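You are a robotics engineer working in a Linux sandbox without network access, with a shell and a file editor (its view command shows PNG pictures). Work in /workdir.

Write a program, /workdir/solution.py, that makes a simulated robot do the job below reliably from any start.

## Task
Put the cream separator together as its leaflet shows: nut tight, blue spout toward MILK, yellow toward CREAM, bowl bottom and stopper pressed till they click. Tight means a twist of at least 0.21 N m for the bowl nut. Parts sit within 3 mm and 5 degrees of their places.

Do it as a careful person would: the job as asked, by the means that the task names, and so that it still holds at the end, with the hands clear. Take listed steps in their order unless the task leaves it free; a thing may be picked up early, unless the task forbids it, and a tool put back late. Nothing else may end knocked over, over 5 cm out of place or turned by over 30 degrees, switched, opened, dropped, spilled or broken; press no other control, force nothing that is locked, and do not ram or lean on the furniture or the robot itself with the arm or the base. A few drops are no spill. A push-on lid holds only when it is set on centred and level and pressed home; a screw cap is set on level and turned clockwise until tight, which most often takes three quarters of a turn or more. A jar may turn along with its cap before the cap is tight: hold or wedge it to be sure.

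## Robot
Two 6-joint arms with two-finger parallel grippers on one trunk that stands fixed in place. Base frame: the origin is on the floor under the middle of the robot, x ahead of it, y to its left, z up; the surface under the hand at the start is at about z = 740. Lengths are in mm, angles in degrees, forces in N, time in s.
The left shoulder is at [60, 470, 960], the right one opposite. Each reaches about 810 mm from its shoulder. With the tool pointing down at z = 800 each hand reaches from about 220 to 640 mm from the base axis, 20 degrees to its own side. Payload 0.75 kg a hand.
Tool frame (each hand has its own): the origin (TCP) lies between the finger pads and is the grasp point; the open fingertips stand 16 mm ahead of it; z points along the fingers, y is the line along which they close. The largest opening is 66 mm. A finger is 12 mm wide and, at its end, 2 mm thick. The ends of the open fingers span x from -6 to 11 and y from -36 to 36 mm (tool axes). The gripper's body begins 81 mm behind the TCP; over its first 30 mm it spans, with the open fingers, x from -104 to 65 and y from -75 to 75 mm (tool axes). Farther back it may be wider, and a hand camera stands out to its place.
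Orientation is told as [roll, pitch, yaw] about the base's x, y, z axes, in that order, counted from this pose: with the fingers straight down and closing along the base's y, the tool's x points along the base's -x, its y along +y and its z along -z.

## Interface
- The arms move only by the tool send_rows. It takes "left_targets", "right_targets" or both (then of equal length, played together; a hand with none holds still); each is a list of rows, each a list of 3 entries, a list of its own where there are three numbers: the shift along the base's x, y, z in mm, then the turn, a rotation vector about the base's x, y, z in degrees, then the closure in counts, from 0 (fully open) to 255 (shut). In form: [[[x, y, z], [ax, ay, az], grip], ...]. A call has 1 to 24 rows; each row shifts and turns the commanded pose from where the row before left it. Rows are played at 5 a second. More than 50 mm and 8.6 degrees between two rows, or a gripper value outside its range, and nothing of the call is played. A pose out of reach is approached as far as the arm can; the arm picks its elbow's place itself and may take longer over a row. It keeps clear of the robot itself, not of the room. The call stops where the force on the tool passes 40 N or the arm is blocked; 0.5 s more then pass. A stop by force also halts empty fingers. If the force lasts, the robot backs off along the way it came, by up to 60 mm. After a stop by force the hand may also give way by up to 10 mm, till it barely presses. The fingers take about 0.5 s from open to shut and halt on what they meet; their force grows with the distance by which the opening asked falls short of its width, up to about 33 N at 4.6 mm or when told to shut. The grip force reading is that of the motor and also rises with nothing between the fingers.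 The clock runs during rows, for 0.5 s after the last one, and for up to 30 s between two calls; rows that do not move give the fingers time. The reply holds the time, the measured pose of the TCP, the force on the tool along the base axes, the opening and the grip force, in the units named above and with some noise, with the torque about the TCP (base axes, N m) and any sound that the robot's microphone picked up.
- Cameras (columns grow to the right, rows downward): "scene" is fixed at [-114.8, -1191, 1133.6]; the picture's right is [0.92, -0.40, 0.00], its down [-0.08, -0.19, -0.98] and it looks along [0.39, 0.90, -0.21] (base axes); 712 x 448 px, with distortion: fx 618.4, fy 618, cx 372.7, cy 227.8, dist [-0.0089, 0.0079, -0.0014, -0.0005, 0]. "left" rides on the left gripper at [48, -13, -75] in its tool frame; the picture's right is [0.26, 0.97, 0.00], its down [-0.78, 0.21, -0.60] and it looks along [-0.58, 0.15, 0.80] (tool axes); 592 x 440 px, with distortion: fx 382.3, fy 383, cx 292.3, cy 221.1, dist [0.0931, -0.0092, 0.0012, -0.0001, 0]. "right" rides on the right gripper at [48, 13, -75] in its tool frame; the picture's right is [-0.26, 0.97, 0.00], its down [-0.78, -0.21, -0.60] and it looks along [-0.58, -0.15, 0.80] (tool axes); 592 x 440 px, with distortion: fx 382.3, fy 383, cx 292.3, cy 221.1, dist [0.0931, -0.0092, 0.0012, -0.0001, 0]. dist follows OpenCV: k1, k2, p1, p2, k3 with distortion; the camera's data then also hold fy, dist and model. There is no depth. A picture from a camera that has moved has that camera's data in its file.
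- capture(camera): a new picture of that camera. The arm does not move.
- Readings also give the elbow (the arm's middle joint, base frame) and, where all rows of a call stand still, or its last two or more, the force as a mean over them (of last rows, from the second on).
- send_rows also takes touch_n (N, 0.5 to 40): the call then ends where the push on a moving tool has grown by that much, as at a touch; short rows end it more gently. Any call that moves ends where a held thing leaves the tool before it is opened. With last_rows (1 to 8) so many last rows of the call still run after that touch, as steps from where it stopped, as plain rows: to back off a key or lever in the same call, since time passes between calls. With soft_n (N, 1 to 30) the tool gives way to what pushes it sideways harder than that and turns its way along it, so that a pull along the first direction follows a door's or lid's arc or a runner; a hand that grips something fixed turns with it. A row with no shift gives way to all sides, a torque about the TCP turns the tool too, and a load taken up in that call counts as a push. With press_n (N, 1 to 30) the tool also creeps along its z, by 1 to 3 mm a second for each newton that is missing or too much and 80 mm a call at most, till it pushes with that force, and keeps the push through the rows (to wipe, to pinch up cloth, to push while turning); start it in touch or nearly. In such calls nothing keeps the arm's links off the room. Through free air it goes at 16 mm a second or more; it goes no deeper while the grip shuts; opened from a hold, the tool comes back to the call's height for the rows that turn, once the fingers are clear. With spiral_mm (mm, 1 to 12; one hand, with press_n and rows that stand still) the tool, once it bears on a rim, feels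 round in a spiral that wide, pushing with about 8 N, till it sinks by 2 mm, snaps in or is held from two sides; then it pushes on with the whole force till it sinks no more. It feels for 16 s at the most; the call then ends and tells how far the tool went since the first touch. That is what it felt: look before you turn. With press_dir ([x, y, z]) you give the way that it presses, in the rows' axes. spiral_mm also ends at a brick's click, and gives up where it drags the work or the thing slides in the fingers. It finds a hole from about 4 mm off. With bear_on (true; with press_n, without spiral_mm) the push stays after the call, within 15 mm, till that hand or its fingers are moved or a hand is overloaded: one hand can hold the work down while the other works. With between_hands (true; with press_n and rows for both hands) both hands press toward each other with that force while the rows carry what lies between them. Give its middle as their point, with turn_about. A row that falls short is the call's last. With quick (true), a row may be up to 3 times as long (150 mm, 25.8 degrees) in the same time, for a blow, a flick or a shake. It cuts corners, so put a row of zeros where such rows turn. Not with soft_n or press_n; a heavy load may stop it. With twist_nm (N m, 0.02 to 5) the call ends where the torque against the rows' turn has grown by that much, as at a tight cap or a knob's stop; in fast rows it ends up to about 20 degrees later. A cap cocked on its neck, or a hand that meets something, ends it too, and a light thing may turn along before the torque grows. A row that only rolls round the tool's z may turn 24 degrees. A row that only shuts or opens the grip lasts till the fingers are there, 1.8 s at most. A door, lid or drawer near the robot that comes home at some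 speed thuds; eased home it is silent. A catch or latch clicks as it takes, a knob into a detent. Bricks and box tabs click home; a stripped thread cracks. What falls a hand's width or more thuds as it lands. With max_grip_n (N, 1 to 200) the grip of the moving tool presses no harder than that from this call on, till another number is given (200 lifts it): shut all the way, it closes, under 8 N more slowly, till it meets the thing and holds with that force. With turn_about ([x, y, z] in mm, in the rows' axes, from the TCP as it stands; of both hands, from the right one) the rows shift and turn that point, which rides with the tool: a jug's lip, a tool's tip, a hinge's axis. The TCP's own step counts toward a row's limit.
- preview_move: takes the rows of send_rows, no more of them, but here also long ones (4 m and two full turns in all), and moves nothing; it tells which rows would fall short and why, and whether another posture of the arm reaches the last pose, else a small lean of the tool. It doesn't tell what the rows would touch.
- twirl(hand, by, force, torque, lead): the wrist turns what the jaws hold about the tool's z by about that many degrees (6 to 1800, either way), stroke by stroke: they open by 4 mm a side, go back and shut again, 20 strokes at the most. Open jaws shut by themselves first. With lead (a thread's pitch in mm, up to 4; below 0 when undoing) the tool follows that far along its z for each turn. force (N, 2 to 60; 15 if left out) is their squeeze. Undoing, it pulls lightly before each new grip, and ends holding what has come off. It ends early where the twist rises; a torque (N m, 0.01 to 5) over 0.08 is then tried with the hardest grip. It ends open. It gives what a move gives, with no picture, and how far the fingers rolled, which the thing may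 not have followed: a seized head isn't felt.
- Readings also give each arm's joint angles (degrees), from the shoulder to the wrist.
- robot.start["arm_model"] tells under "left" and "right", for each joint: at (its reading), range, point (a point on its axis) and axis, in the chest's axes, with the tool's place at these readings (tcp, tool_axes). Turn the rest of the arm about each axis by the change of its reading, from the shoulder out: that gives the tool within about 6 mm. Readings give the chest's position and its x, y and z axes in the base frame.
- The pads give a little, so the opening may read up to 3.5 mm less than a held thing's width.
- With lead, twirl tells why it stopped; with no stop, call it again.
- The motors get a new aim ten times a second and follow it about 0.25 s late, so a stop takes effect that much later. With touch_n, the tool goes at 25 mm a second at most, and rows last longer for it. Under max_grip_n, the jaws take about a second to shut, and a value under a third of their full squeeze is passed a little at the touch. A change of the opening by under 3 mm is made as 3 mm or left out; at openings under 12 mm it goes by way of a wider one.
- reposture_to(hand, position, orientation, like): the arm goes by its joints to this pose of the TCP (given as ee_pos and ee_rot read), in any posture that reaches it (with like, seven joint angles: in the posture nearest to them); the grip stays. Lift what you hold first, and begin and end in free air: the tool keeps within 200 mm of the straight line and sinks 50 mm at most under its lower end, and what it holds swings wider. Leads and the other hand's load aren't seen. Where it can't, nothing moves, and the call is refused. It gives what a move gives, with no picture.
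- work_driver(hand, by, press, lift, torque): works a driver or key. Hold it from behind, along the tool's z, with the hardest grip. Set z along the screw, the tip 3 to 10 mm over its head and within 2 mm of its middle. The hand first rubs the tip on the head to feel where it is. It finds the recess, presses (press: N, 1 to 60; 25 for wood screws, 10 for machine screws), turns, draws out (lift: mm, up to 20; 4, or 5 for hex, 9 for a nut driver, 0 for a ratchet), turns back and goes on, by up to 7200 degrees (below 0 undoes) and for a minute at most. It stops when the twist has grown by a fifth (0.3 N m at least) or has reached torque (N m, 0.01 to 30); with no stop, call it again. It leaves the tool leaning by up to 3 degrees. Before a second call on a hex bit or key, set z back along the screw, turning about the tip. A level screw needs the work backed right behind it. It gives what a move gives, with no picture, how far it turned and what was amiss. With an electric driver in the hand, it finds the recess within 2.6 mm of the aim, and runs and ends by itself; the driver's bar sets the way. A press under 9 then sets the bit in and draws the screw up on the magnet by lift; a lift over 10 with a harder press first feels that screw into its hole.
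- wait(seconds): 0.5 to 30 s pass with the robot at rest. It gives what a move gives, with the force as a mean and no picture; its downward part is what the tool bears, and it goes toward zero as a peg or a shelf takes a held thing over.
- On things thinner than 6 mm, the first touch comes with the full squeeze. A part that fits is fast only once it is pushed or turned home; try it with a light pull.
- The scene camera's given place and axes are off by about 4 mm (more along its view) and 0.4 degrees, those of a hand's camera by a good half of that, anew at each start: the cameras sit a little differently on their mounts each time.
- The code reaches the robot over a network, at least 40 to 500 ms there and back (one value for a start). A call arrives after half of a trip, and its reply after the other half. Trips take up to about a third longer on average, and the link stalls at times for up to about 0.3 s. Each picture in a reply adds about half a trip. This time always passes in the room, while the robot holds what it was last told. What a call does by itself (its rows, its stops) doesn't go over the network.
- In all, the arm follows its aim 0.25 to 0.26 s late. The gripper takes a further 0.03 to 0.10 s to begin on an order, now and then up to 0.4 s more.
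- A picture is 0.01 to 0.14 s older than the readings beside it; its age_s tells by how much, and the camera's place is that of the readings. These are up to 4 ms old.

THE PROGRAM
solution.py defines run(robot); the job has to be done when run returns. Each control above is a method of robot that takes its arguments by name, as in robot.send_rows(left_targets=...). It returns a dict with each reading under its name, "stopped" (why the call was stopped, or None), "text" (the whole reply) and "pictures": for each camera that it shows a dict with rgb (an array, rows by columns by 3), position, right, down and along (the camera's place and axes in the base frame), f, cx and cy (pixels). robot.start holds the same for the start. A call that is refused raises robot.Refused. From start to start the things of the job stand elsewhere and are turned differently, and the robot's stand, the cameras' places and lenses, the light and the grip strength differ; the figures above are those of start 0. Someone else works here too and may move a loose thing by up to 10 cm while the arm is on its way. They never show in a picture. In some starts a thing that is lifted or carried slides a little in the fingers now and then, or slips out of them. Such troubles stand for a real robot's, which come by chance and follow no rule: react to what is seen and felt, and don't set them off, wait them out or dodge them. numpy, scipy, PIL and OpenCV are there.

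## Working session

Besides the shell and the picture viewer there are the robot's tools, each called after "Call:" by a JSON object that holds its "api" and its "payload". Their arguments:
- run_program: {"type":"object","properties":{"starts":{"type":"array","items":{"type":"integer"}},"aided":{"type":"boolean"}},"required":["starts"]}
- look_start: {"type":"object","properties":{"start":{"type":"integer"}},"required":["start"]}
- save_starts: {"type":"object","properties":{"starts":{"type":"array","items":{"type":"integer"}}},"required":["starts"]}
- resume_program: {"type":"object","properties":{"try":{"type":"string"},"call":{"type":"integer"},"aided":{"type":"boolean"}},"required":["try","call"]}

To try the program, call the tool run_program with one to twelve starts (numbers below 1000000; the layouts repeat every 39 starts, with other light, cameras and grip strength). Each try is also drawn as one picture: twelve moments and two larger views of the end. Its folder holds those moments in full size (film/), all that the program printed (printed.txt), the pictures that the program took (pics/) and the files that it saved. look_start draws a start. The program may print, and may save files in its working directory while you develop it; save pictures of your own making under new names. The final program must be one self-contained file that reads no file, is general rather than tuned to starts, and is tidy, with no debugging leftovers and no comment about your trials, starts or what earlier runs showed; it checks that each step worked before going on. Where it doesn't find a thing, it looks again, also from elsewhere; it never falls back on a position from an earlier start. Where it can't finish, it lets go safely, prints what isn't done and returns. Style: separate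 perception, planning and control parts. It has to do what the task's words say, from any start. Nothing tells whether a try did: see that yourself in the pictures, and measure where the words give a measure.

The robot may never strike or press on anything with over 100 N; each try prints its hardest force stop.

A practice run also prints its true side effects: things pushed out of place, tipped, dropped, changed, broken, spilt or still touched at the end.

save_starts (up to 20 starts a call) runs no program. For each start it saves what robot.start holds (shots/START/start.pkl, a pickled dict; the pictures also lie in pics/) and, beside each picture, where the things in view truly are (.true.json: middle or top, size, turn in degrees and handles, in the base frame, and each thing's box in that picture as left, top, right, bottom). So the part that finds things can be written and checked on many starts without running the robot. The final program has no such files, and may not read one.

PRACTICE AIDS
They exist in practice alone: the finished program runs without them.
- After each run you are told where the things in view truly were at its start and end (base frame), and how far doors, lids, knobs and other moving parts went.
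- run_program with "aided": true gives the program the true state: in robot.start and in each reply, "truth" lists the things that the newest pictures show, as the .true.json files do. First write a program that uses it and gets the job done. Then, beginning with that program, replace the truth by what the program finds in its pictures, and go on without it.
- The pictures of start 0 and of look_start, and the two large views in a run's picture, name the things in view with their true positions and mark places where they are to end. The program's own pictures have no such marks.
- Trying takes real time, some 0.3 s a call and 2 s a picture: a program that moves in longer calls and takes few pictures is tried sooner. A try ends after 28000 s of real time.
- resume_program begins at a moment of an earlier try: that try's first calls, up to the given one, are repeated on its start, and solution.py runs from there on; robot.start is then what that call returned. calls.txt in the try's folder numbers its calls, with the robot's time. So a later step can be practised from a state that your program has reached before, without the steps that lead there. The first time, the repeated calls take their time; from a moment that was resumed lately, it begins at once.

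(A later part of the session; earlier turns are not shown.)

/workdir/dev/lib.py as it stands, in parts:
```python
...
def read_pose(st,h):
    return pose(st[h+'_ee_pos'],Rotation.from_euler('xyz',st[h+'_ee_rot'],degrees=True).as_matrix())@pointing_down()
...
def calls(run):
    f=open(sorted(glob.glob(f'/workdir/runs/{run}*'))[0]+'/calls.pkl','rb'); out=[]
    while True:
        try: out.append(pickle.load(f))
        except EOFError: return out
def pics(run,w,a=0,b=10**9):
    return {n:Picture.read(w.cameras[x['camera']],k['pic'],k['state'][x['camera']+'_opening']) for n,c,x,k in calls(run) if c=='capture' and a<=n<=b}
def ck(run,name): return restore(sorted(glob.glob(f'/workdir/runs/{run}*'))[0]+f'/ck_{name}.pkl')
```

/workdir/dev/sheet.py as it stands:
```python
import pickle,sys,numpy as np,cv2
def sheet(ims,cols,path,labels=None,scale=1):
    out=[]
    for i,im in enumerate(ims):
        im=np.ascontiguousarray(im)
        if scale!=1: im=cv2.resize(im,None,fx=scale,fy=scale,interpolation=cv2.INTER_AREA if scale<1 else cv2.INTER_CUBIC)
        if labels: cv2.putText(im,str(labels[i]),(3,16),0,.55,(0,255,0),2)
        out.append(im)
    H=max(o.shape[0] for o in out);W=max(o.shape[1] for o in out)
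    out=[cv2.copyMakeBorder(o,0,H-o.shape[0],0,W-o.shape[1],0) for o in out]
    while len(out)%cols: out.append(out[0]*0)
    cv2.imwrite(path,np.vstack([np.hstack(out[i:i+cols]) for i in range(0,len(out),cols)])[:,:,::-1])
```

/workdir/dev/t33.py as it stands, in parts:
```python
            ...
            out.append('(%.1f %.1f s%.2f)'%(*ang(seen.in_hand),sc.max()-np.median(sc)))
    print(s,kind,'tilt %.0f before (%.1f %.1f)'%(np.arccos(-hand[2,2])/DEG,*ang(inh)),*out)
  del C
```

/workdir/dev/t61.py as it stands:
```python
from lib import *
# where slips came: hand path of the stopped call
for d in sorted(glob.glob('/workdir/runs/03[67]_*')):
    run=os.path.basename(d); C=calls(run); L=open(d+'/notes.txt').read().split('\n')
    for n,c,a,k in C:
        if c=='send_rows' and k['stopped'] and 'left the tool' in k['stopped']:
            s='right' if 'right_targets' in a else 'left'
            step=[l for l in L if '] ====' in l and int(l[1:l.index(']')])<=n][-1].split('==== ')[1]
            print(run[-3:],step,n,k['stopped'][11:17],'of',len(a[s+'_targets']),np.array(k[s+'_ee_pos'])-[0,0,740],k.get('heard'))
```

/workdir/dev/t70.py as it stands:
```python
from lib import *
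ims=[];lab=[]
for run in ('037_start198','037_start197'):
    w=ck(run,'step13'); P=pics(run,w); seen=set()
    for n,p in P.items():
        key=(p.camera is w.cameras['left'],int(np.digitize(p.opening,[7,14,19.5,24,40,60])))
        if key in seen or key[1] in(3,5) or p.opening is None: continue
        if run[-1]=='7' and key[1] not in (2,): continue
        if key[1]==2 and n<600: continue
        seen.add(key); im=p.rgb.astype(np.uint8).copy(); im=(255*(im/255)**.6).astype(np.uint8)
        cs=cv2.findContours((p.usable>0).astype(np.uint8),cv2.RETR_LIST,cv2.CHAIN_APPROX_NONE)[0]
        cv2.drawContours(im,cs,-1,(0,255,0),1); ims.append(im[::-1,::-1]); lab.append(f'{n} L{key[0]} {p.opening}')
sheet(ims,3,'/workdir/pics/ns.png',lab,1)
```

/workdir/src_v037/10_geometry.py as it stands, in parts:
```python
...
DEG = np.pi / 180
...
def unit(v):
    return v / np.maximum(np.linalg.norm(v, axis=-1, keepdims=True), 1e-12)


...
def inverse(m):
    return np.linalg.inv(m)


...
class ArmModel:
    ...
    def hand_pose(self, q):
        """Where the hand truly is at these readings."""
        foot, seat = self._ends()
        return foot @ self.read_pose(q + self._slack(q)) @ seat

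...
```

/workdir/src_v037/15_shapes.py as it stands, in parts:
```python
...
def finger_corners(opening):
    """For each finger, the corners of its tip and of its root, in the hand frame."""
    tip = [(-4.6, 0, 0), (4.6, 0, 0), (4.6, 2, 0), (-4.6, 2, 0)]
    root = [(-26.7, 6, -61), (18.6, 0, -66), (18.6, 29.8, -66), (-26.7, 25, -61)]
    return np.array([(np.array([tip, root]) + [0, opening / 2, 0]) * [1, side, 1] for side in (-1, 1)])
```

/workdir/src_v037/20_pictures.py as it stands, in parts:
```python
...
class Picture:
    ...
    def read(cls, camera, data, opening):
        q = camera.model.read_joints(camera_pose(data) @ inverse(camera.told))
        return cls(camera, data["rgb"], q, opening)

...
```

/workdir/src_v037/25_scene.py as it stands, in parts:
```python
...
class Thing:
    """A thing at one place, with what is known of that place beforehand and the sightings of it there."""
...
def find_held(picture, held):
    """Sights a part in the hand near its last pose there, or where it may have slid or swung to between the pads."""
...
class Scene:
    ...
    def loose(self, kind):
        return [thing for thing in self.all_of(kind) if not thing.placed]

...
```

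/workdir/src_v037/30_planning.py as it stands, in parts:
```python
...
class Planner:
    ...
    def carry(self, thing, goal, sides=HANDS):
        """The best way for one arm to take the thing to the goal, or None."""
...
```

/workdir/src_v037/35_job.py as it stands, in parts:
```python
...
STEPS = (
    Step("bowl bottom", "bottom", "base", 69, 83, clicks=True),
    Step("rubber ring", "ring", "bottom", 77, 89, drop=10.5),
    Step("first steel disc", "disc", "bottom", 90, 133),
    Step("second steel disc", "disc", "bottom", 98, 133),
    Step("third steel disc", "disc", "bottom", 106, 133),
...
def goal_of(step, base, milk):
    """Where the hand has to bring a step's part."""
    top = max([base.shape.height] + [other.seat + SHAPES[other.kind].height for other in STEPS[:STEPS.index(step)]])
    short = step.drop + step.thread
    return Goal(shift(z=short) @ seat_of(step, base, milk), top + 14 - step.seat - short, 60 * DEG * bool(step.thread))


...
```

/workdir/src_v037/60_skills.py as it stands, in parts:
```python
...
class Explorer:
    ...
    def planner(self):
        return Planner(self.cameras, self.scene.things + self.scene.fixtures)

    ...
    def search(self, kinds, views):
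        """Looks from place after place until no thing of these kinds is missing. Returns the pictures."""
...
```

View /workdir/pics/ns.png

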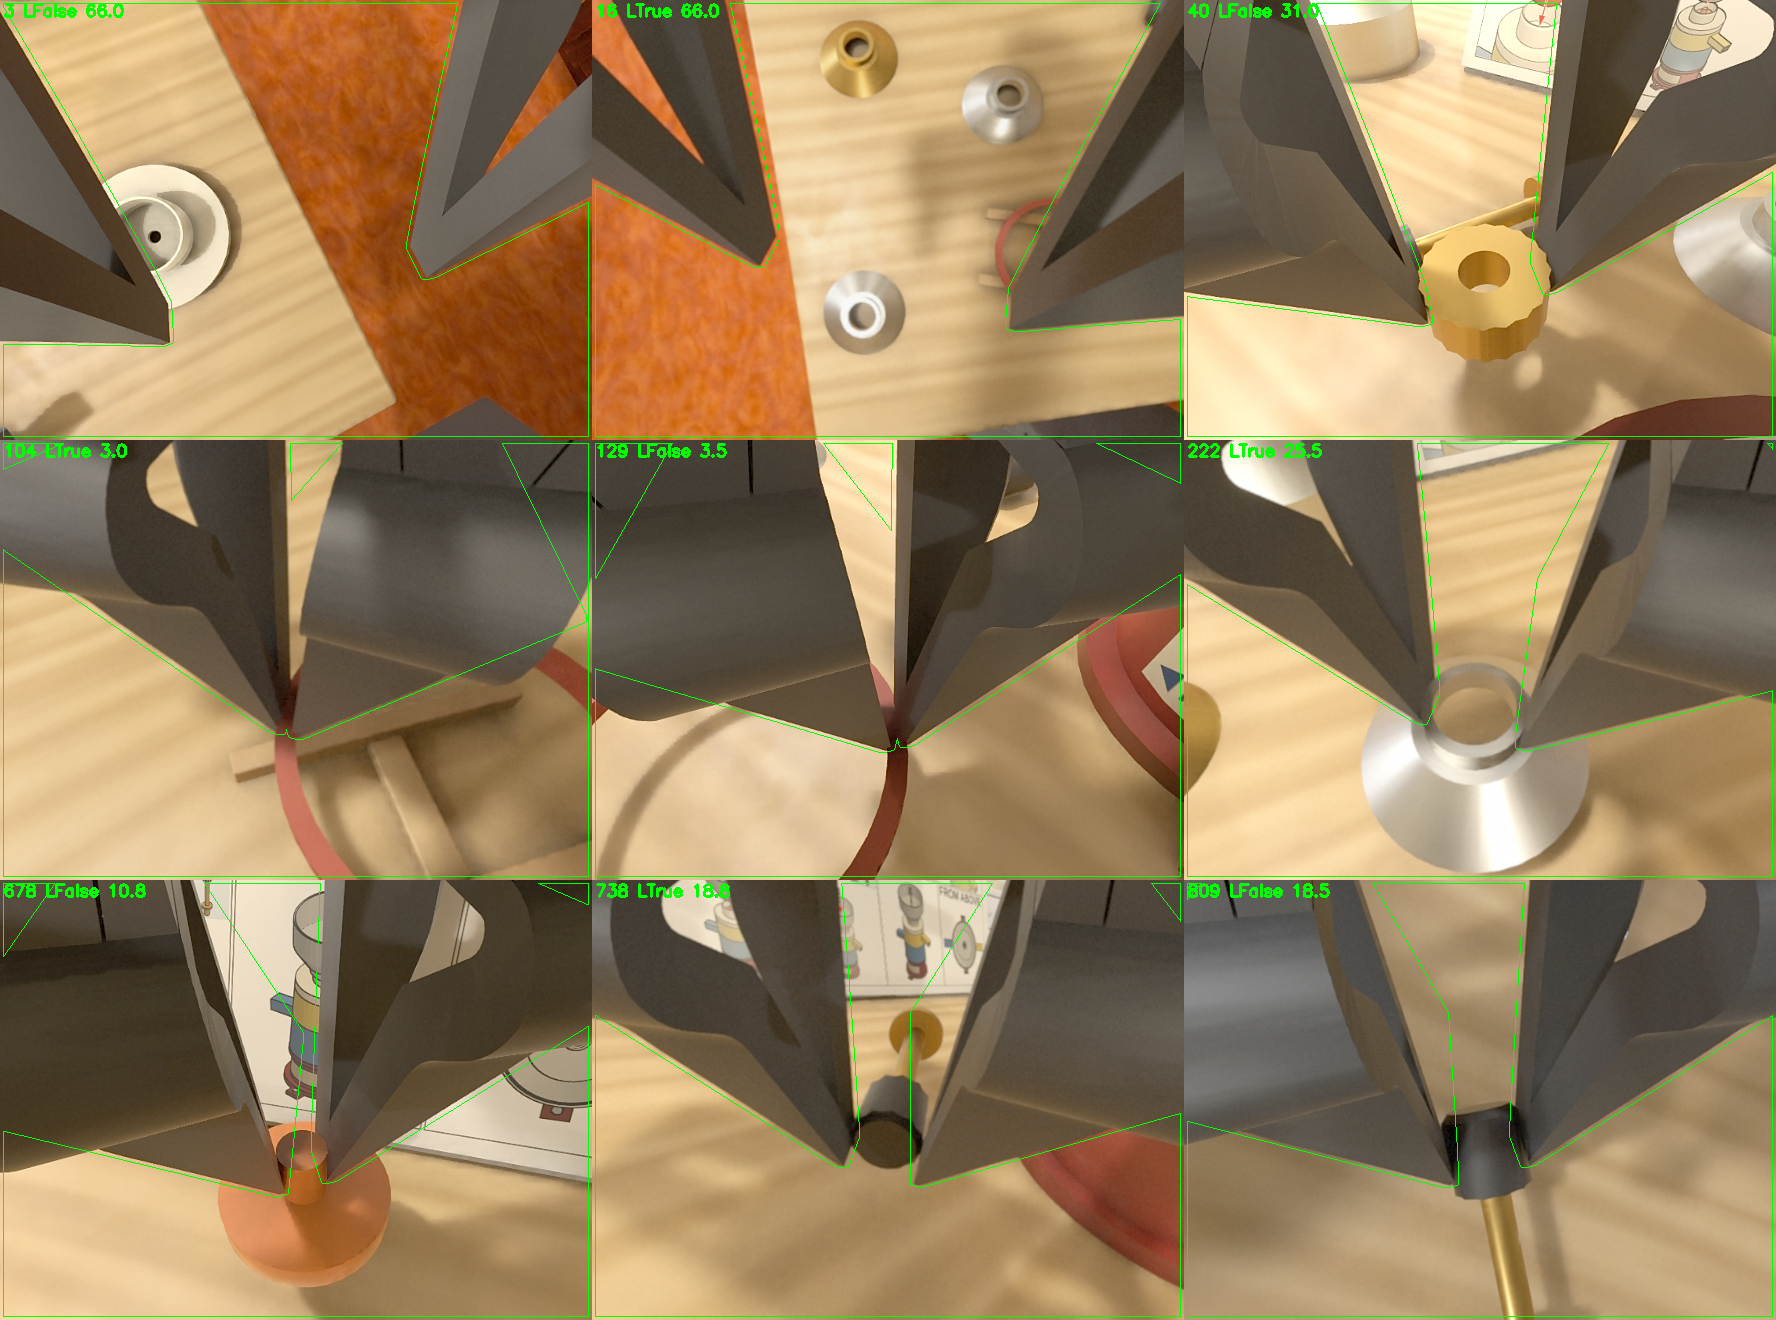

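```bash
cd /workdir; sed -i 's/(18.6, 0, -66), (18.6, 29.8/(18.6, 5, -66), (18.6, 29.8/' src/15_shapes.py; cd dev; python t70.py; cat > t71.py <<'E'
from lib import *
os.environ['NOTE']='1'
w=ck('037_start198','step13'); P=pics('037_start198',w,738,744)
goal=goal_of(STEPS[13],w.base,w.milk); th=w.scene.loose('stopper')[0]; c=w.planner.carry(th,goal)
for n,p in P.items():
    find_held(p,Thing('stopper',p.camera.model.hand_pose(p.q)@inverse(c.place),None))
E
python t71.py
```

```text
held {'scores': array([0.18, 0.39]), 'moved': array([ 7.62,  2.18,  9.07, -0.11, -0.06,  0.09])}
held {'scores': array([0.18, 0.37]), 'moved': array([-5.77, 10.24, -1.36,  0.12,  0.07,  0.  ])}
held {'scores': array([0.19, 0.43]), 'moved': array([-5.85,  9.85, -1.71,  0.11,  0.07,  0.  ])}
```

View /workdir/pics/ns.png

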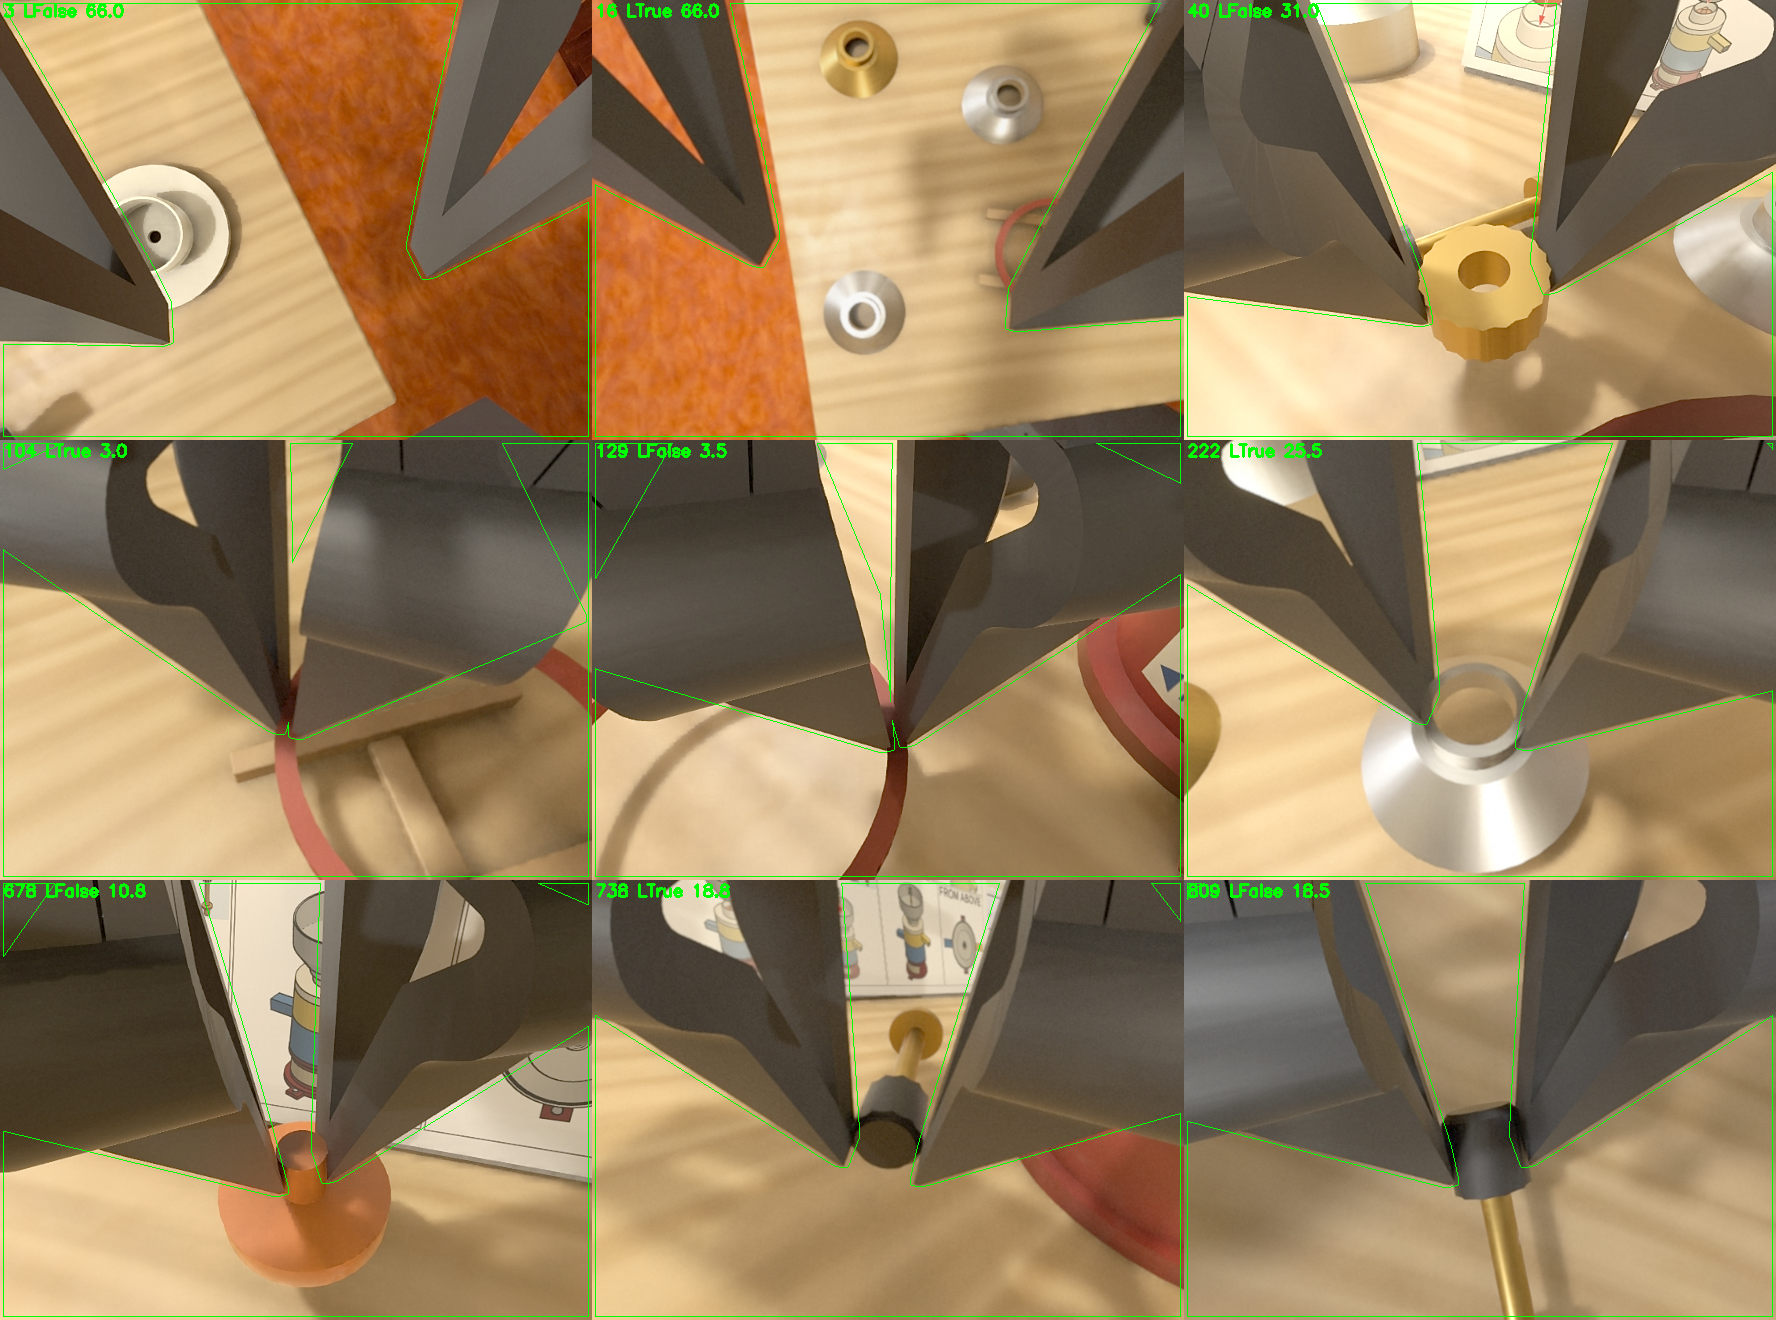

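```bash
cd /workdir/dev; sed -i "s#03\[67\]_\*#0[23][3567]_*#; s#print(run\[-3:\]#print(run#" t61.py; python t61.py 2>&1 | cut -c1-120
```

```text
023_start2 blue spout  595 row 5  of 24 [ 320.7 -324.   151.9] None
025_start18 stopper  1010 row 13 of 24 [ 488.3 -303.6  249.7] None
025_start3 yellow spout  2032 row 1  of 4 [ 424.5 -145.8  197.6] None
025_start34 float chamber  1328 row 5  of 19 [ 500.2 -434.6  136.5] None
025_start8 second steel disc  225 row 11 of 11 [342.2  46.6  64.4] None
026_start106 second steel disc  213 row 1  of 4 [ 425.1 -101.3  194.7] None
026_start110 first steel disc  154 row 4  of 4 [ 586.9 -354.6   55.7] None
026_start110 second steel disc  237 row 5  of 14 [427.8 -24.7 166.9] thud
026_start116 rubber ring  111 row 9  of 23 [454.3  63.1 177.7] None
033_start117 second steel disc  161 row 5  of 17 [450.6 156.1 125.6] None
033_start117 brass disc  248 row 7  of 16 [500.8  82.9 185. ] thud
033_start142 third steel disc  264 row 4  of 4 [569.9 210.2  58.5] None
033_start142 third steel disc  296 row 12 of 12 [340.  -26.8  69.8] None
033_start142 blue spout  657 row 4  of 4 [ 546.1 -187.5   56.6] None
036_start164 milk can  969 row 7  of 21 [ 624.2 -305.9  206.1] thud
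036_start175 third steel disc  242 row 1  of 14 [300.3 -62.7  61.7] None
036_start182 blue spout  614 row 7  of 24 [ 333.1 -248.5  179.5] None
036_start182 blue spout  651 row 4  of 24 [ 344.1 -276.2  148.9] None
036_start182 stopper  818 row 20 of 24 [ 559.3 -293.7  410.7] thud
036_start183 stopper  818 row 11 of 24 [349.4 160.4 175. ] thud
036_start186 blue spout  487 row 4  of 4 [ 283.4 -281.2  101.1] None
036_start191 first steel disc  146 row 4  of 4 [402.9   1.4  58.5] None
037_start196 bowl hood  271 row 7  of 17 [516.6  27.7 215.6] None
037_start196 bowl hood  306 row 6  of 12 [514.5 -17.9 242. ] thud
037_start196 blue spout  558 row 3  of 3 [394.1 -90.6 153.9] None
037_start196 yellow spout  667 row 3  of 3 [428.2 -99.7 198.2] None
037_start197 bowl nut  379 row 4  of 4 [ 560.6 -165.    45.9] None
037_start197 blue spout  586 row 4  of 4 [ 283.8 -370.3   99.9] None
037_start199 brass disc  318 row 6  of 8 [327.8  91.6  64.4] None
037_start199 brass disc  379 row 6  of 15 [380.4  13.7 189.7] thud
037_start199 blue spout  755 row 16 of 24 [ 357.6 -233.   202.9] None
037_start201 rubber ring  76 row 14 of 14 [ 443.4 -181.6  195.8] thud
037_start206 blue spout  584 row 4  of 4 [ 419.4 -161.5  216.3] None
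037_start207 stopper  706 row 10 of 23 [ 536.7 -332.3  252.9] thud, thud
```

```bash
cd /workdir/dev; cat t63.py; cat t66.py; sed -n '/==== bowl nut/,/stroke/p' ../runs/037_start206/notes.txt | cut -c1-150 | head -60
```

```text
from lib import *
import re
vec=lambda s:np.array([float(x) for x in re.search(r'=\[([^\]]*)\]',s).group(1).split()])
for d in sorted(glob.glob('/workdir/runs/03[67]_*'))[int(sys.argv[1])::2]:
    run=os.path.basename(d); L=open(d+'/notes.txt').read()
    if '==== bowl nut' not in L: continue
    L=L[L.index('==== bowl nut'):].split('stroke side')[0].split('\n')
    ins=[(int(l[1:l.index(']')]),vec(l)) for l in L if '] in miss' in l]
    good=[v[:2] for n,v in ins if v[2]<1.5]
    ent=[int(l[1:l.index(']')]) for l in L if '] entry' in l][0]
    held=[int(l[1:l.index(']')]) for l in L if '] held' in l]; ns=[n for n in held if n<ent][-2:]+[n for n in held if n>ent][:1]
    w=ck(run,'step7'); P=pics(run,w,ns[0],ns[-1]); hood=w.on_stack('hood'); seat=w.seat(STEPS[7],.5); out=[]
    for n in ns:
        p=P[n]; hand=p.camera.model.hand_pose(p.q); nut=Thing('nut',pose(hand[:3,3]-3.5*UP),None); s=find_held(p,nut); nut.pose=s.pose if s else nut.pose
        f=p.fit(hood.shape,hood.pose,spread(3,2,.3),twist_grid(*[steps(3,.75)]*2),[nut],boxes=False)
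        out.append(f and f'{(f.pose[:3,3]-seat[:3,3]+[0,0,65]).round(1)} s{f.support:.2f} sh{f.share:.2f}')
    print(run[-3:],p.camera is w.cameras['left'] and 'L' or 'R','in at',np.mean(good,0).round(1) if good else None,len(ins),*out,flush=True)
from lib import *
import re
vec=lambda s:np.array([float(x) for x in re.search(r'=\[([^\]]*)\]',s).group(1).split()])
num=lambda l:int(l[1:l.index(']')])
for d in sorted(glob.glob('/workdir/runs/03[67]_*'))[int(sys.argv[1])::2]:
    run=os.path.basename(d); T=open(d+'/notes.txt').read()
    if '==== bowl nut' not in T: continue
    L=T[T.index('==== bowl nut'):].split('stroke side')[0].split('\n')[1:]
    ins=[(num(l),vec(l)) for l in L if '] in miss' in l]; e=[num(l) for l in L if '] entry' in l][0]
    good=[v for n,v in ins if v[2]<1.5 and n>e]; n=[num(l) for l in L if '] held' in l and num(l)<e][-2]
    w=ck(run,'step7'); p=pics(run,w,n,n)[n]; hood=w.on_stack('hood'); seat=w.seat(STEPS[7],.5); m=p.camera.model
    hand=m.hand_pose(p.q); nut=Thing('nut',pose(hand[:3,3]-3.5*UP),None)
    for _ in range(3): s=find_held(p,nut); nut.pose=s.pose
    f=p.fit(hood.shape,hood.pose,spread(3,2,2),twist_grid(*[steps(3,.75)]*2),[nut],boxes=False)
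    out=f'hood top {(apply(f.pose,65*UP)-seat[:3,3])[:2].round(1)} tilt {(f.pose[:2,2]/DEG).round(1)}'
    for k,name,kind in((0,'bowl bottom','bottom'),(6,'bowl hood','hood')):
        B=T[T.index('==== '+name):].split('\n'); nb=[num(l) for l in B[1:] if '] seated off=[' in l][0]
        pb=pics(run,w,nb,nb)[nb]; t=w.on_stack(kind); g=pb.fit(t.shape,t.pose,spread(3,2,2),twist_grid(*[steps(3,.75)]*2),(),boxes=False)
        out+=f' | {kind} top {(apply(g.pose,t.shape.height*UP)-seat[:3,3])[:2].round(1)} tilt {(g.pose[:2,2]/DEG).round(1)}'
    print(run[-3:],'in',good[0][:2].round(1),out,flush=True)
[344] ==== bowl nut 
[344] search missing=['yellow'] spot=[ 330. -470.  745.]
[346] searched missing=['yellow']
[346] search missing=['yellow'] spot=[ 455. -295.  745.]
[348] searched missing=[]
[348] plan direct=0.71 relay=False side=right tilt=5.00
[350] before grip there=True fresh=True s=0.66 share=1.00 off=[ 0.07  0.06 -0.01  0.   -0.   -0.  ] votes=0.00
[353] gone kind=nut s=0.05 share=1.00
[353] before grip there=False fresh=False s=0.66 share=1.00 off=[ 0.01  0.01  0.    0.   -0.    0.  ] votes=0.00
[353] TROUBLE why=the part isn't where it was
[359] plan direct=1.44 relay=False side=right tilt=15.00
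[361] before grip there=True fresh=True s=0.62 share=1.00 off=[-0.01  0.2  -0.   -0.    0.    0.  ] votes=0.00
[364] before grip there=True fresh=True s=0.53 share=1.00 off=[ 0.17  0.01 -0.01 -0.   -0.    0.  ] votes=0.00
[367] at grip miss=[ 0.85  0.15  0.8   0.09 -0.2  -0.41]
[368] closed miss=[ 1.66  0.24  0.7  -0.01 -0.25 -0.14] opening=30.90 width=31.60 f=[-4.  -2.   1.1]
[370] held scores=[0.5  0.47] moved=[ 1.77  0.03 -0.66  0.06 -0.14 -0.  ]
[372] held scores=[0.55 0.52] moved=[-0.07 -0.17  0.27 -0.12 -0.33  0.  ]
[373] down z=168.00 miss=[-0.76 -0.49  1.07 -0.25 -0.27  0.03] f=[ 0.  -0.2 -0.1]
[374] held scores=[0.55 0.52] moved=[ 0.01 -0.02  0.02  0.01 -0.07  0.  ]
[377] entry miss=[-0.12 -0.05  0.39 -0.27  0.26  0.05] f=[ 1.3  0.8 -2.3]
[378] in miss=[ 0.29  0.96  3.99  0.33 -0.14 -0.21] f=[-2.3 -1.5  7.8]
[380] held scores=[0.58 0.55] moved=[-0.01 -0.03  0.05 -0.07  0.1   0.  ]
[382] entry miss=[ 0.49 -0.64 -0.57 -0.07 -0.14 -0.05] f=[-3.  -1.6 -1.6]
[383] in miss=[ 2.29  0.08  0.35  0.2  -0.23 -0.27] f=[ 1.3 -0.1  6.5]
[385] held scores=[0.57 0.54] moved=[ 0.38  0.82 -1.26  0.43 -0.59  0.  ]
[388] entry miss=[-0.26  0.64  0.05  0.08 -0.   -0.2 ] f=[ 2.4  1.7 -0.8]
[389] in miss=[ 0.02  0.58  4.02  0.38 -0.32 -0.16] f=[-2.4 -2.   6.2]
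[391] held scores=[0.55 0.52] moved=[-0.05 -0.01  0.06  0.2   0.2   0.  ]
[393] entry miss=[-0.46 -0.27 -0.7  -0.1   0.01 -0.07] f=[0.4 0.6 0.5]
[394] in miss=[ 0.59  0.32  4.07  0.34 -0.24 -0.1 ] f=[-2.1 -1.4 10.7]
[396] held scores=[0.56 0.53] moved=[ 0.06  0.06 -0.05  0.02 -0.15 -0.  ]
[398] entry miss=[ 1.15  0.83 -0.36  0.07  0.    0.08] f=[-0.4 -0.5 -0.1]
[399] in miss=[ 1.01  0.88  3.86  0.37 -0.   -0.01] f=[-2.4 -1.5 12. ]
[401] held scores=[0.55 0.52] moved=[ 0.04  0.04 -0.01  0.01 -0.11 -0.  ]
[402] entry miss=[-0.25  0.43  0.32 -0.12 -0.12 -0.14] f=[-0.1  0.3  1. ]
[403] in miss=[ 0.65  1.71  3.77  0.25 -0.25 -0.15] f=[-3.1 -2.3 13. ]
[405] held scores=[0.56 0.53] moved=[-0.06 -0.13  0.11 -0.17  0.06  0.  ]
[407] entry miss=[-0.99  0.06 -0.46  0.05  0.02 -0.2 ] f=[-1.9 -1.  -0.8]
[408] in miss=[ 0.25  1.26  3.81  0.48 -0.22 -0.34] f=[-2.7 -2.3 13.1]
[410] held scores=[0.57 0.54] moved=[-0.06 -0.14  0.15 -0.31  0.08  0.  ]
[411] entry miss=[-0.33 -0.42  0.64 -0.02 -0.09 -0.03] f=[ 0.5 -0.2  1.1]
[412] in miss=[ 0.63  0.25  4.1   0.41 -0.35  0.03] f=[-2.3 -1.6  7.2]
[414] held scores=[0.56 0.53] moved=[ 0.13  0.15 -0.15  0.1  -0.26 -0.  ]
[419] entry miss=[ 2.26 -1.03  1.21 -0.12  0.02 -0.15] f=[-2.5 -2.4 -1.2]
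[420] in miss=[ 2.55 -0.16  0.27 -0.08  0.19 -0.13] f=[-0.8 -1.9  5. ]
[422] held scores=[0.57 0.54] moved=[ 0.28  0.5  -0.13  0.74 -0.96  0.  ]
[427] entry miss=[ 1.69  0.73  1.01 -0.1  -0.29  0.05] f=[0.  0.2 0.2]
[428] in miss=[ 2.68  0.4   0.31 -0.02 -0.33 -0.07] f=[ 0.6 -0.3  4.8]
[430] held scores=[0.54 0.5 ] moved=[ 0.07  0.14 -0.65  0.68 -0.63 -0.  ]
[432] entry miss=[-0.82  2.09 -0.58 -0.18  0.28 -0.06] f=[-1.8 -1.5 -0.9]
[433] in miss=[-0.3   2.62  3.97  0.33 -0.4  -0.18] f=[-1.  -0.9 11.9]
[435] held scores=[0.52 0.5 ] moved=[-0.09 -0.2   0.1  -0.4   0.19  0.  ]
[438] entry miss=[-2.93  0.43 -0.56  0.11  0.03 -0.01] f=[ 3.7  1.4 -1.6]
[439] in miss=[-1.58  1.25  4.05  0.57 -0.45  0.11] f=[-1.9 -1.4  8.3]
[441] held scores=[0.55 0.52] moved=[-0.14 -0.28  0.27 -0.27  0.25  0.  ]
[443] entry miss=[-1.01 -2.53 -0.22  0.1  -0.15 -0.08] f=[ 3.3  2.7 -1.3]
[444] in miss=[-0.17 -2.46  4.15  0.45 -0.36 -0.41] f=[-0.9 -2.2  5.8]
[446] held scores=[0.54 0.51] moved=[-0.03 -0.08  0.07 -0.06  0.07  0.  ]
[447] entry miss=[ 0.83 -1.71 -0.26 -0.04 -0.04 -0.08] f=[0.6 0.7 0.2]
[448] in miss=[ 1.75 -0.54  1.58  0.31 -0.18  0.  ] f=[0.9 0.8 1.3]
```

```bash
cd /workdir/dev; cat > t72.py <<'E'
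from lib import *
import re
vec=lambda s:np.array([float(x) for x in re.search(r'=\[([^\]]*)\]',s).group(1).split()])
num=lambda l:int(l[1:l.index(']')])
for d in sorted(glob.glob('/workdir/runs/03[367]_*')):
    run=os.path.basename(d); T=open(d+'/notes.txt').read()
    if '==== bowl nut' not in T or 'stroke side' not in T: continue
    A,B=T[T.index('==== bowl nut'):].split('==== blue')[0].split('stroke side',1); L=A.split('\n')[1:-1]
    e=[num(l) for l in L if '] entry' in l][0]; ins=[(num(l),vec(l)) for l in L if '] in miss' in l and num(l)>e]
    good=[v for n,v in ins if v[2]<1.7]; bad=[v for n,v in ins if v[2]>2.8]
    C={n:(a,k) for n,c,a,k in calls(run) if n==ins[-1][0]}; a,k=C[ins[-1][0]]; s='right' if 'right_targets' in a else 'left'
    H=read_pose(k,s); rad=unit(np.r_[(H[:3,3]-[60,470 if s=='left' else -470,0])[:2],0]); 
    g=np.mean(good,0)[:3]*[1,1,0]; hx=unit(H[:3,0]*[1,1,0]); hy=unit(H[:3,1]*[1,1,0])
    first=[vec(l) for l in L if '] seated off=[' in l]; later=[vec(l) for l in B.split('\n') if '] seated off=[' in l]
    print(run[-3:],s[0],'bad%2d'%len(bad),'in',g[:2].round(1),'hand x,y',np.round([g@hx,g@hy],1),'rad,tan',np.round([g@rad,np.cross(rad,g)[2]],1),'tilt %.0f'%(np.arccos(-H[2,2])/DEG),'seated',first[-1][:3].round(1) if first else None,np.median(later,0)[:2].round(1))
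E
python t72.py
```

```text
117 l bad 1 in [ 0.6 -0.1] hand x,y [-0.6  0.1] rad,tan [0.5 0.4] tilt 8 seated [ 0.4 -0.5  8.9] [0.4 0.5]
119 r bad 5 in [-0.7  0.2] hand x,y [0.1 0.7] rad,tan [-0.4  0.6] tilt 11 seated [ 0.6 -0.1  9.6] [0.5 0.1]
121 r bad17 in [0.  0.6] hand x,y [-0.6  0.2] rad,tan [0.5 0.4] tilt 9 seated [0.5 0.  9.8] [0.5 0.5]
122 r bad 0 in [0.1 0.3] hand x,y [-0.2  0.2] rad,tan [0.2 0.1] tilt 4 seated [0.  0.  9.1] [0.2 1.3]
123 r bad12 in [1.4 0.2] hand x,y [-0.6 -1.2] rad,tan [ 1.1 -0.8] tilt 3 seated [ 0.6 -0.1  9. ] [-0.  -0.4]
124 r bad18 in [0.3 0.5] hand x,y [-0.6 -0.2] rad,tan [0.6 0.2] tilt 1 seated [0.9 1.  9.3] [0.5 0.9]
126 r bad 0 in [ 0.2 -0.8] hand x,y [ 0.7 -0.3] rad,tan [-0.4 -0.7] tilt 4 seated [0.3 0.4 9.4] [-0.1  0.7]
130 l bad 0 in [0.6 0.2] hand x,y [-0.5  0.3] rad,tan [0.2 0.5] tilt 8 seated [ 0.1 -0.6  9.2] [-0.3  0.1]
132 r bad22 in [0.  1.2] hand x,y [-1.2  0.3] rad,tan [0.9 0.8] tilt 6 seated [ 0.2 -0.9  9.5] [-0.2 -0.3]
133 r bad 0 in [1.2 0.3] hand x,y [-0.8 -0.9] rad,tan [ 1.2 -0.3] tilt 3 seated [1.4 0.1 8.5] [1.4 0. ]
142 r bad21 in [ 0.9 -1. ] hand x,y [ 0.7 -1.2] rad,tan [ 0.  -1.3] tilt 9 seated [ 0.2 -0.2  9.9] [-0.4 -0. ]
164 r bad 5 in [-1.5  1. ] hand x,y [-0.8  1.7] rad,tan [-0.3  1.8] tilt 7 seated [-0.3  0.2  9.2] [-0.6  0.3]
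175 r bad 0 in [-0.1  0.8] hand x,y [-0.6  0.6] rad,tan [0.4 0.7] tilt 15 seated [ 0.3 -0.4  9.4] [ 0.  -0.1]
176 r bad 0 in [-0.9  0.6] hand x,y [0.1 1.1] rad,tan [-0.6  0.9] tilt 7 seated [0.8 0.3 9.3] [0.2 0.7]
177 r bad 1 in [-0.7 -1. ] hand x,y [1.2 0.3] rad,tan [-1.2 -0.3] tilt 2 seated [0.9 0.5 8.8] [0.5 0.8]
179 r bad 0 in [-1.3  0.2] hand x,y [0.1 1.4] rad,tan [-0.8  1.1] tilt 12 seated [1.  0.7 9. ] [0.7 1.4]
180 r bad 5 in [-0.8  0.6] hand x,y [-0.2  0.9] rad,tan [-0.1  0.9] tilt 18 seated [0.2 0.5 9.9] [0.1 0.5]
182 r bad 1 in [1.8 0.5] hand x,y [-1.1 -1.5] rad,tan [ 1.6 -0.9] tilt 6 seated [0.5 0.4 9.2] [0.1 0.3]
183 l bad 0 in [ 0.9 -0. ] hand x,y [-0.8  0.3] rad,tan [0.6 0.7] tilt 19 seated [ 0.2 -1.4  8.8] [ 0.  -0.6]
185 r bad 1 in [0.1 1.6] hand x,y [-1.5  0.2] rad,tan [1.2 1. ] tilt 2 seated [0.7 1.  9.1] [0.7 0.9]
186 r bad 2 in [-0.9  1. ] hand x,y [-0.8  1.1] rad,tan [0.1 1.4] tilt 2 seated [0.6 0.1 8.9] [0. 0.]
187 r bad 0 in [-0.7  1.4] hand x,y [-0.9  1.2] rad,tan [0.5 1.4] tilt 11 seated [0.7 0.5 9.1] [0.1 0.8]
191 r bad 0 in [ 1.4 -0.2] hand x,y [ 0.  -1.4] rad,tan [ 0.8 -1.2] tilt 2 seated [0.7 0.  9. ] [ 0.1 -0.3]
195 l bad 0 in [ 0.5 -0. ] hand x,y [-0.5  0.1] rad,tan [0.4 0.4] tilt 8 seated [ 0.2 -1.1  9.1] [ 1.  -0.5]
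196 l bad 0 in [0.4 0.2] hand x,y [-0.2  0.3] rad,tan [0.1 0.4] tilt 26 seated [ 0.8 -1.2  9.4] [ 1.1 -0.7]
197 r bad 6 in [1.7 0.8] hand x,y [-1.3 -1.4] rad,tan [ 1.8 -0.5] tilt 8 seated [ 0.8 -0.   9.6] [0.6 0.1]
198 r bad 0 in [0.6 1.2] hand x,y [-1.3 -0.3] rad,tan [1.3 0.4] tilt 2 seated [ 0.  -0.1  9.4] [-0.2 -0. ]
199 r bad15 in [-0.2 -0.3] hand x,y [0.3 0.1] rad,tan [-0.3 -0.1] tilt 4 seated [1.  0.4 9.3] [0.3 0.6]
202 r bad 0 in [1.5 0.4] hand x,y [-0.7 -1.4] rad,tan [ 1.3 -0.8] tilt 5 seated [0.4 0.8 8.6] [-0.2  0.8]
204 r bad 1 in [-1.1  0.8] hand x,y [-0.6  1.3] rad,tan [-0.2  1.4] tilt 4 seated [1.  0.5 8.6] [0.  1.1]
205 r bad 0 in [ 1.  -0.7] hand x,y [ 0.4 -1.1] rad,tan [ 0.2 -1.2] tilt 16 seated [0.7 1.  9.9] [0.1 1.3]
206 r bad10 in [ 2.3 -0.1] hand x,y [-0.6 -2.2] rad,tan [ 1.8 -1.4] tilt 12 seated [0.5 0.1 9.8] [ 0.1 -0.1]
207 r bad 0 in [ 0.4 -1.1] hand x,y [ 0.8 -0.8] rad,tan [-0.4 -1.1] tilt 7 seated [0.8 0.2 8.1] [0.1 0.5]
```

```bash
cd /workdir; sed -n '/==== stopper/,$p' runs/037_start204/notes.txt | grep -v "held\|near" | cut -c1-130 | head -50;  sed -n '/==== bowl nut/,$p' runs/037_start200/notes.txt | cut -c1-130 | sed -n '7,52p'
```

```text
[665] ==== stopper 
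[665] plan direct=3.98 relay=2.04 side=right tilt=90.00
[668] before grip there=True fresh=True s=0.72 share=0.42 off=[ 0.07 -0.01 -0.07 -0.36  0.08 -0.21] votes=0.00
[671] before grip there=True fresh=True s=0.77 share=0.24 off=[-0.02  0.04  0.01  0.16 -0.03 -0.07] votes=0.00
[674] at grip miss=[-0.29  0.3  -0.64 -0.1  -0.03  0.18]
[675] closed miss=[-0.49  0.19 -1.04 -0.1  -0.03  0.18] opening=18.70 width=18.40 f=[0.7 0.2 2.9]
[681] down z=274.00 miss=[ 1.81 -1.23 -0.89 -0.32 -0.19  0.05] f=[ 0.2 -0.4  1.1]
[682] down z=248.00 miss=[ 0.9   0.03 -1.28 -0.25 -0.06  0.07] f=[0.3 0.6 0.6]
[683] down z=226.00 miss=[-0.5  -0.09  0.19  0.02 -0.12  0.07] f=[ 0.6 -0.2  0.7]
[685] entry miss=[-0.25  0.3  -0.1   0.04 -0.02  0.2 ] f=[ 0.   0.4 -0.2]
[686] in miss=[-0.08 -0.45  3.15  0.24  0.17 -0.18] f=[ 0.2 -1.5  4.7]
[690] entry miss=[-0.5  -0.63 -0.54 -0.26 -0.12  0.3 ] f=[-3.1 -1.2  0.9]
[691] in miss=[ 0.48 -0.57  2.93  0.02  0.14 -0.19] f=[-1.4 -0.9  5. ]
[695] entry miss=[ 0.76  0.33 -0.19  0.2  -0.07  0.  ] f=[-3.  -0.3  0. ]
[696] in miss=[ 1.24  0.06  3.39  0.38  0.17 -0.19] f=[ 0.9 -0.9  4.7]
[699] entry miss=[ 0.24 -0.19  0.07  0.   -0.33 -0.1 ] f=[1.7 0.  0. ]
[700] in miss=[-0.17 -1.21  2.71 -0.07  0.09 -0.08] f=[-0.3 -0.4  3.3]
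[704] entry miss=[ 1.44  0.45  0.84  0.06 -0.04 -0.01] f=[ 3.8  1.  -0.5]
[705] in miss=[ 1.48 -1.19  2.31 -0.21 -0.22  0.01] f=[-0.7 -1.2  3.9]
[708] entry miss=[-0.49  0.87  0.46 -0.17 -0.08 -0.2 ] f=[ 0.2 -0.2  0.2]
[709] in miss=[0.14 1.17 3.42 0.51 0.33 0.11] f=[-4.1 -2.4  3.5]
[716] entry miss=[-1.11 -0.94 -0.25  0.12 -0.17 -0.19] f=[ 3.6  2.2 -2.2]
[717] in miss=[-1.68 -0.46  3.25  0.23  0.19  0.22] f=[-3.5 -2.9  3.9]
[724] entry miss=[ 0.02 -1.29 -0.84 -0.14  0.04 -0.1 ] f=[-0.4 -0.6 -2.5]
[725] in miss=[ 0.63 -2.04  2.51 -0.1   0.12 -0.18] f=[ 0.8 -0.8  2.9]
[730] entry miss=[ 2.38  0.5  -0.67  0.1   0.24 -0.21] f=[ 2.7  0.7 -1.4]
[731] in miss=[ 1.6  -0.57  2.67 -0.01  0.03  0.21] f=[ 0.2 -2.7  4.4]
[735] entry miss=[ 1.31  2.4   0.62  0.03 -0.17 -0.01] f=[-4.  -2.2 -0.2]
[736] in miss=[ 1.65  1.54  2.98  0.14  0.16 -0.09] f=[ 1.1 -0.9  4.8]
[741] entry miss=[-1.26  2.36 -0.54 -0.04  0.07  0.  ] f=[-2.  -1.   0.1]
[742] in miss=[-1.43  1.59  2.83  0.13  0.16  0.12] f=[-0.5 -0.6  3.4]
[745] entry miss=[-1.5  -0.53  0.77 -0.03 -0.11  0.  ] f=[ 4.5  1.2 -0.8]
[746] in miss=[-2.15 -0.62  2.79  0.08  0.2  -0.17] f=[-1.7 -1.6  5.2]
[753] entry miss=[-1.73 -1.58 -0.57 -0.05  0.07 -0.19] f=[ 3.4  0.4 -2.3]
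[754] in miss=[-0.31 -1.05  2.54  0.24  0.01  0.12] f=[-3.9 -2.4  1.6]
[760] entry miss=[ 0.86 -2.23 -0.1  -0.12  0.18 -0.1 ] f=[ 0.8  0.5 -3. ]
[761] in miss=[ 0.93 -1.    2.52  0.07 -0.28  0.02] f=[-2.1 -1.3  4.2]
[762] TROUBLE why=the part doesn't go down to its seat
[773] in miss=[ 0.03  1.82  1.07  0.35 -0.29  0.17] f=[-2.3 -1.6  3.5]
[774] in miss=[ 0.32  2.13  0.61  0.31 -0.07 -0.23] f=[-3.5 -1.5  3. ]
[781] plan direct=2.17 relay=False side=right tilt=70.00
[783] before grip there=True fresh=True s=0.77 share=0.40 off=[ 0.66 -0.08 -0.61  0.1   0.46  0.09] votes=0.00
[786] before grip there=True fresh=True s=0.79 share=0.42 off=[-0.07 -0.01  0.07 -0.   -0.02 -0.08] votes=0.00
[789] at grip miss=[ 0.56  0.1   0.43  0.19  0.04 -0.08]
[790] closed miss=[ 0.78 -0.21  0.02 -0.06  0.09 -0.37] opening=18.70 width=18.40 f=[-0.6 -0.6  5.2]
[796] down z=274.00 miss=[-0.64  0.87 -2.07  0.35  0.55  0.36] f=[-0.7  0.6  1.8]
[797] down z=248.00 miss=[ 0.22 -0.12 -0.18 -0.03  0.21  0.  ] f=[1.1 1.1 1.2]
[798] down z=226.00 miss=[-0.28 -0.08  0.18 -0.13 -0.21  0.28] f=[0.6 0.6 1.8]
[801] entry miss=[ 0.62 -0.59 -1.1   0.11  0.03 -0.12] f=[ 1.   2.3 -1.4]
[802] in miss=[-0.15 -0.38  1.6   0.28 -0.15  0.13] f=[0.9 1.5 1.2]
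[392] held scores=[0.44 0.41] moved=[ 1.79  0.94 -0.8   0.51 -1.13  0.01]
[394] held scores=[0.58 0.55] moved=[-0.11  0.11  0.01  0.21  0.43 -0.  ]
[395] down z=168.00 miss=[ 0.31 -0.6  -3.23 -0.42  0.37  0.14] f=[ 5.3  6.4 -1.1]
[396] held scores=[0.61 0.58] moved=[-0.05  0.06 -0.09  0.04  0.16 -0.  ]
[397] entry miss=[ 0.21 -0.16 -0.14  0.02 -0.15  0.3 ] f=[3.5 3.7 0. ]
[398] in miss=[ 1.01  0.87  3.49  0.18 -0.42 -0.28] f=[ 0.5 -1.6  4.4]
[400] held scores=[0.56 0.53] moved=[ 0.02 -0.07  0.14  0.03  0.11 -0.  ]
[402] entry miss=[-0.05  0.16  0.01 -0.03 -0.08 -0.01] f=[ 5.5  5.9 -0.3]
[403] in miss=[-0.08 -0.5   3.42  0.16 -0.21  0.03] f=[-0.6 -1.9  5.7]
[405] held scores=[0.61 0.58] moved=[-0.01  0.13 -0.09  0.43 -0.03 -0.  ]
[410] entry miss=[ 0.07 -0.63  0.32  0.09  0.05 -0.03] f=[5.3 5.6 0.2]
[411] in miss=[ 0.39 -0.55  3.46  0.   -0.22  0.4 ] f=[-1.2 -1.3  7.7]
[413] held scores=[0.58 0.55] moved=[ 0.    0.01  0.06  0.21  0.2  -0.  ]
[414] entry miss=[ 0.07  0.53  0.94 -0.21 -0.05 -0.26] f=[3.3 5.1 0.7]
[415] in miss=[-0.45  0.19  3.44  0.34 -0.2  -0.29] f=[4.4 5.  1.7]
[417] held scores=[0.59 0.56] moved=[-0.03 -0.05  0.1   0.02  0.18 -0.  ]
[421] entry miss=[ 1.29  0.74 -0.55  0.26 -0.06  0.18] f=[-0.1 -0.7 -1.3]
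[422] in miss=[ 1.73  0.14  3.49  0.33 -0.37 -0.08] f=[ 2.   2.5 10.9]
[424] held scores=[0.58 0.55] moved=[ 0.01  0.07  0.16  0.87  0.08 -0.01]
[428] entry miss=[0.17 0.89 0.35 0.06 0.1  0.11] f=[-3.9 -5.4 -2.7]
[429] in miss=[ 0.8   2.21 -0.11  0.13 -0.21  0.06] f=[3.1 4.  7.3]
[431] held scores=[0.57 0.54] moved=[-0.12  0.4  -0.9   1.68  0.06 -0.  ]
[437] entry miss=[-1.53 -0.82 -0.35 -0.16  0.1  -0.  ] f=[-3.7 -4.5 -2.5]
[438] in miss=[-0.48 -0.27  3.69  0.04 -0.25  0.05] f=[-0.7 -0.2  9.6]
[440] held scores=[0.58 0.55] moved=[-0.03  0.07  0.06  0.5   0.13 -0.  ]
[443] entry miss=[-0.17 -0.53  0.66  0.05 -0.05  0.08] f=[ 5.1  6.1 -0.8]
[444] in miss=[ 0.16 -0.33  3.68  0.42 -0.3   0.16] f=[5.1 6.7 1.7]
[446] held scores=[0.55 0.52] moved=[ 0.02  0.02 -0.03 -0.03 -0.02 -0.  ]
[447] entry miss=[ 1.37  0.18  0.21  0.06  0.06 -0.04] f=[-0.1  0.  -0.6]
[448] in miss=[ 2.21  0.65  3.64  0.34 -0.23  0.12] f=[ 1.6  3.  10.7]
[450] held scores=[0.59 0.57] moved=[-0.01  0.06 -0.08  0.21  0.02  0.  ]
[452] entry miss=[ 0.59  1.64 -0.83 -0.12 -0.02  0.03] f=[ 2.1  1.8 -0.1]
[453] in miss=[ 0.81  2.11  0.19  0.11 -0.23  0.21] f=[7.1 8.  0.3]
[459] TROUBLE why=the right arm can't reach there
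[462] TROUBLE why=the right arm can't reach there
[465] TROUBLE why=the right arm can't reach there
[468] TROUBLE why=the right arm can't reach there
[471] TROUBLE why=the right arm can't reach there
[474] TROUBLE why=the right arm can't reach there
[477] TROUBLE why=the right arm can't reach there
[480] TROUBLE why=the right arm can't reach there
[483] TROUBLE why=the right arm can't reach there
[486] TROUBLE why=the right arm can't reach there
[486] FAULT why=Traceback (most recent call last):
  File "solution.py", line 2539, in run
    assembler.do(step)
```

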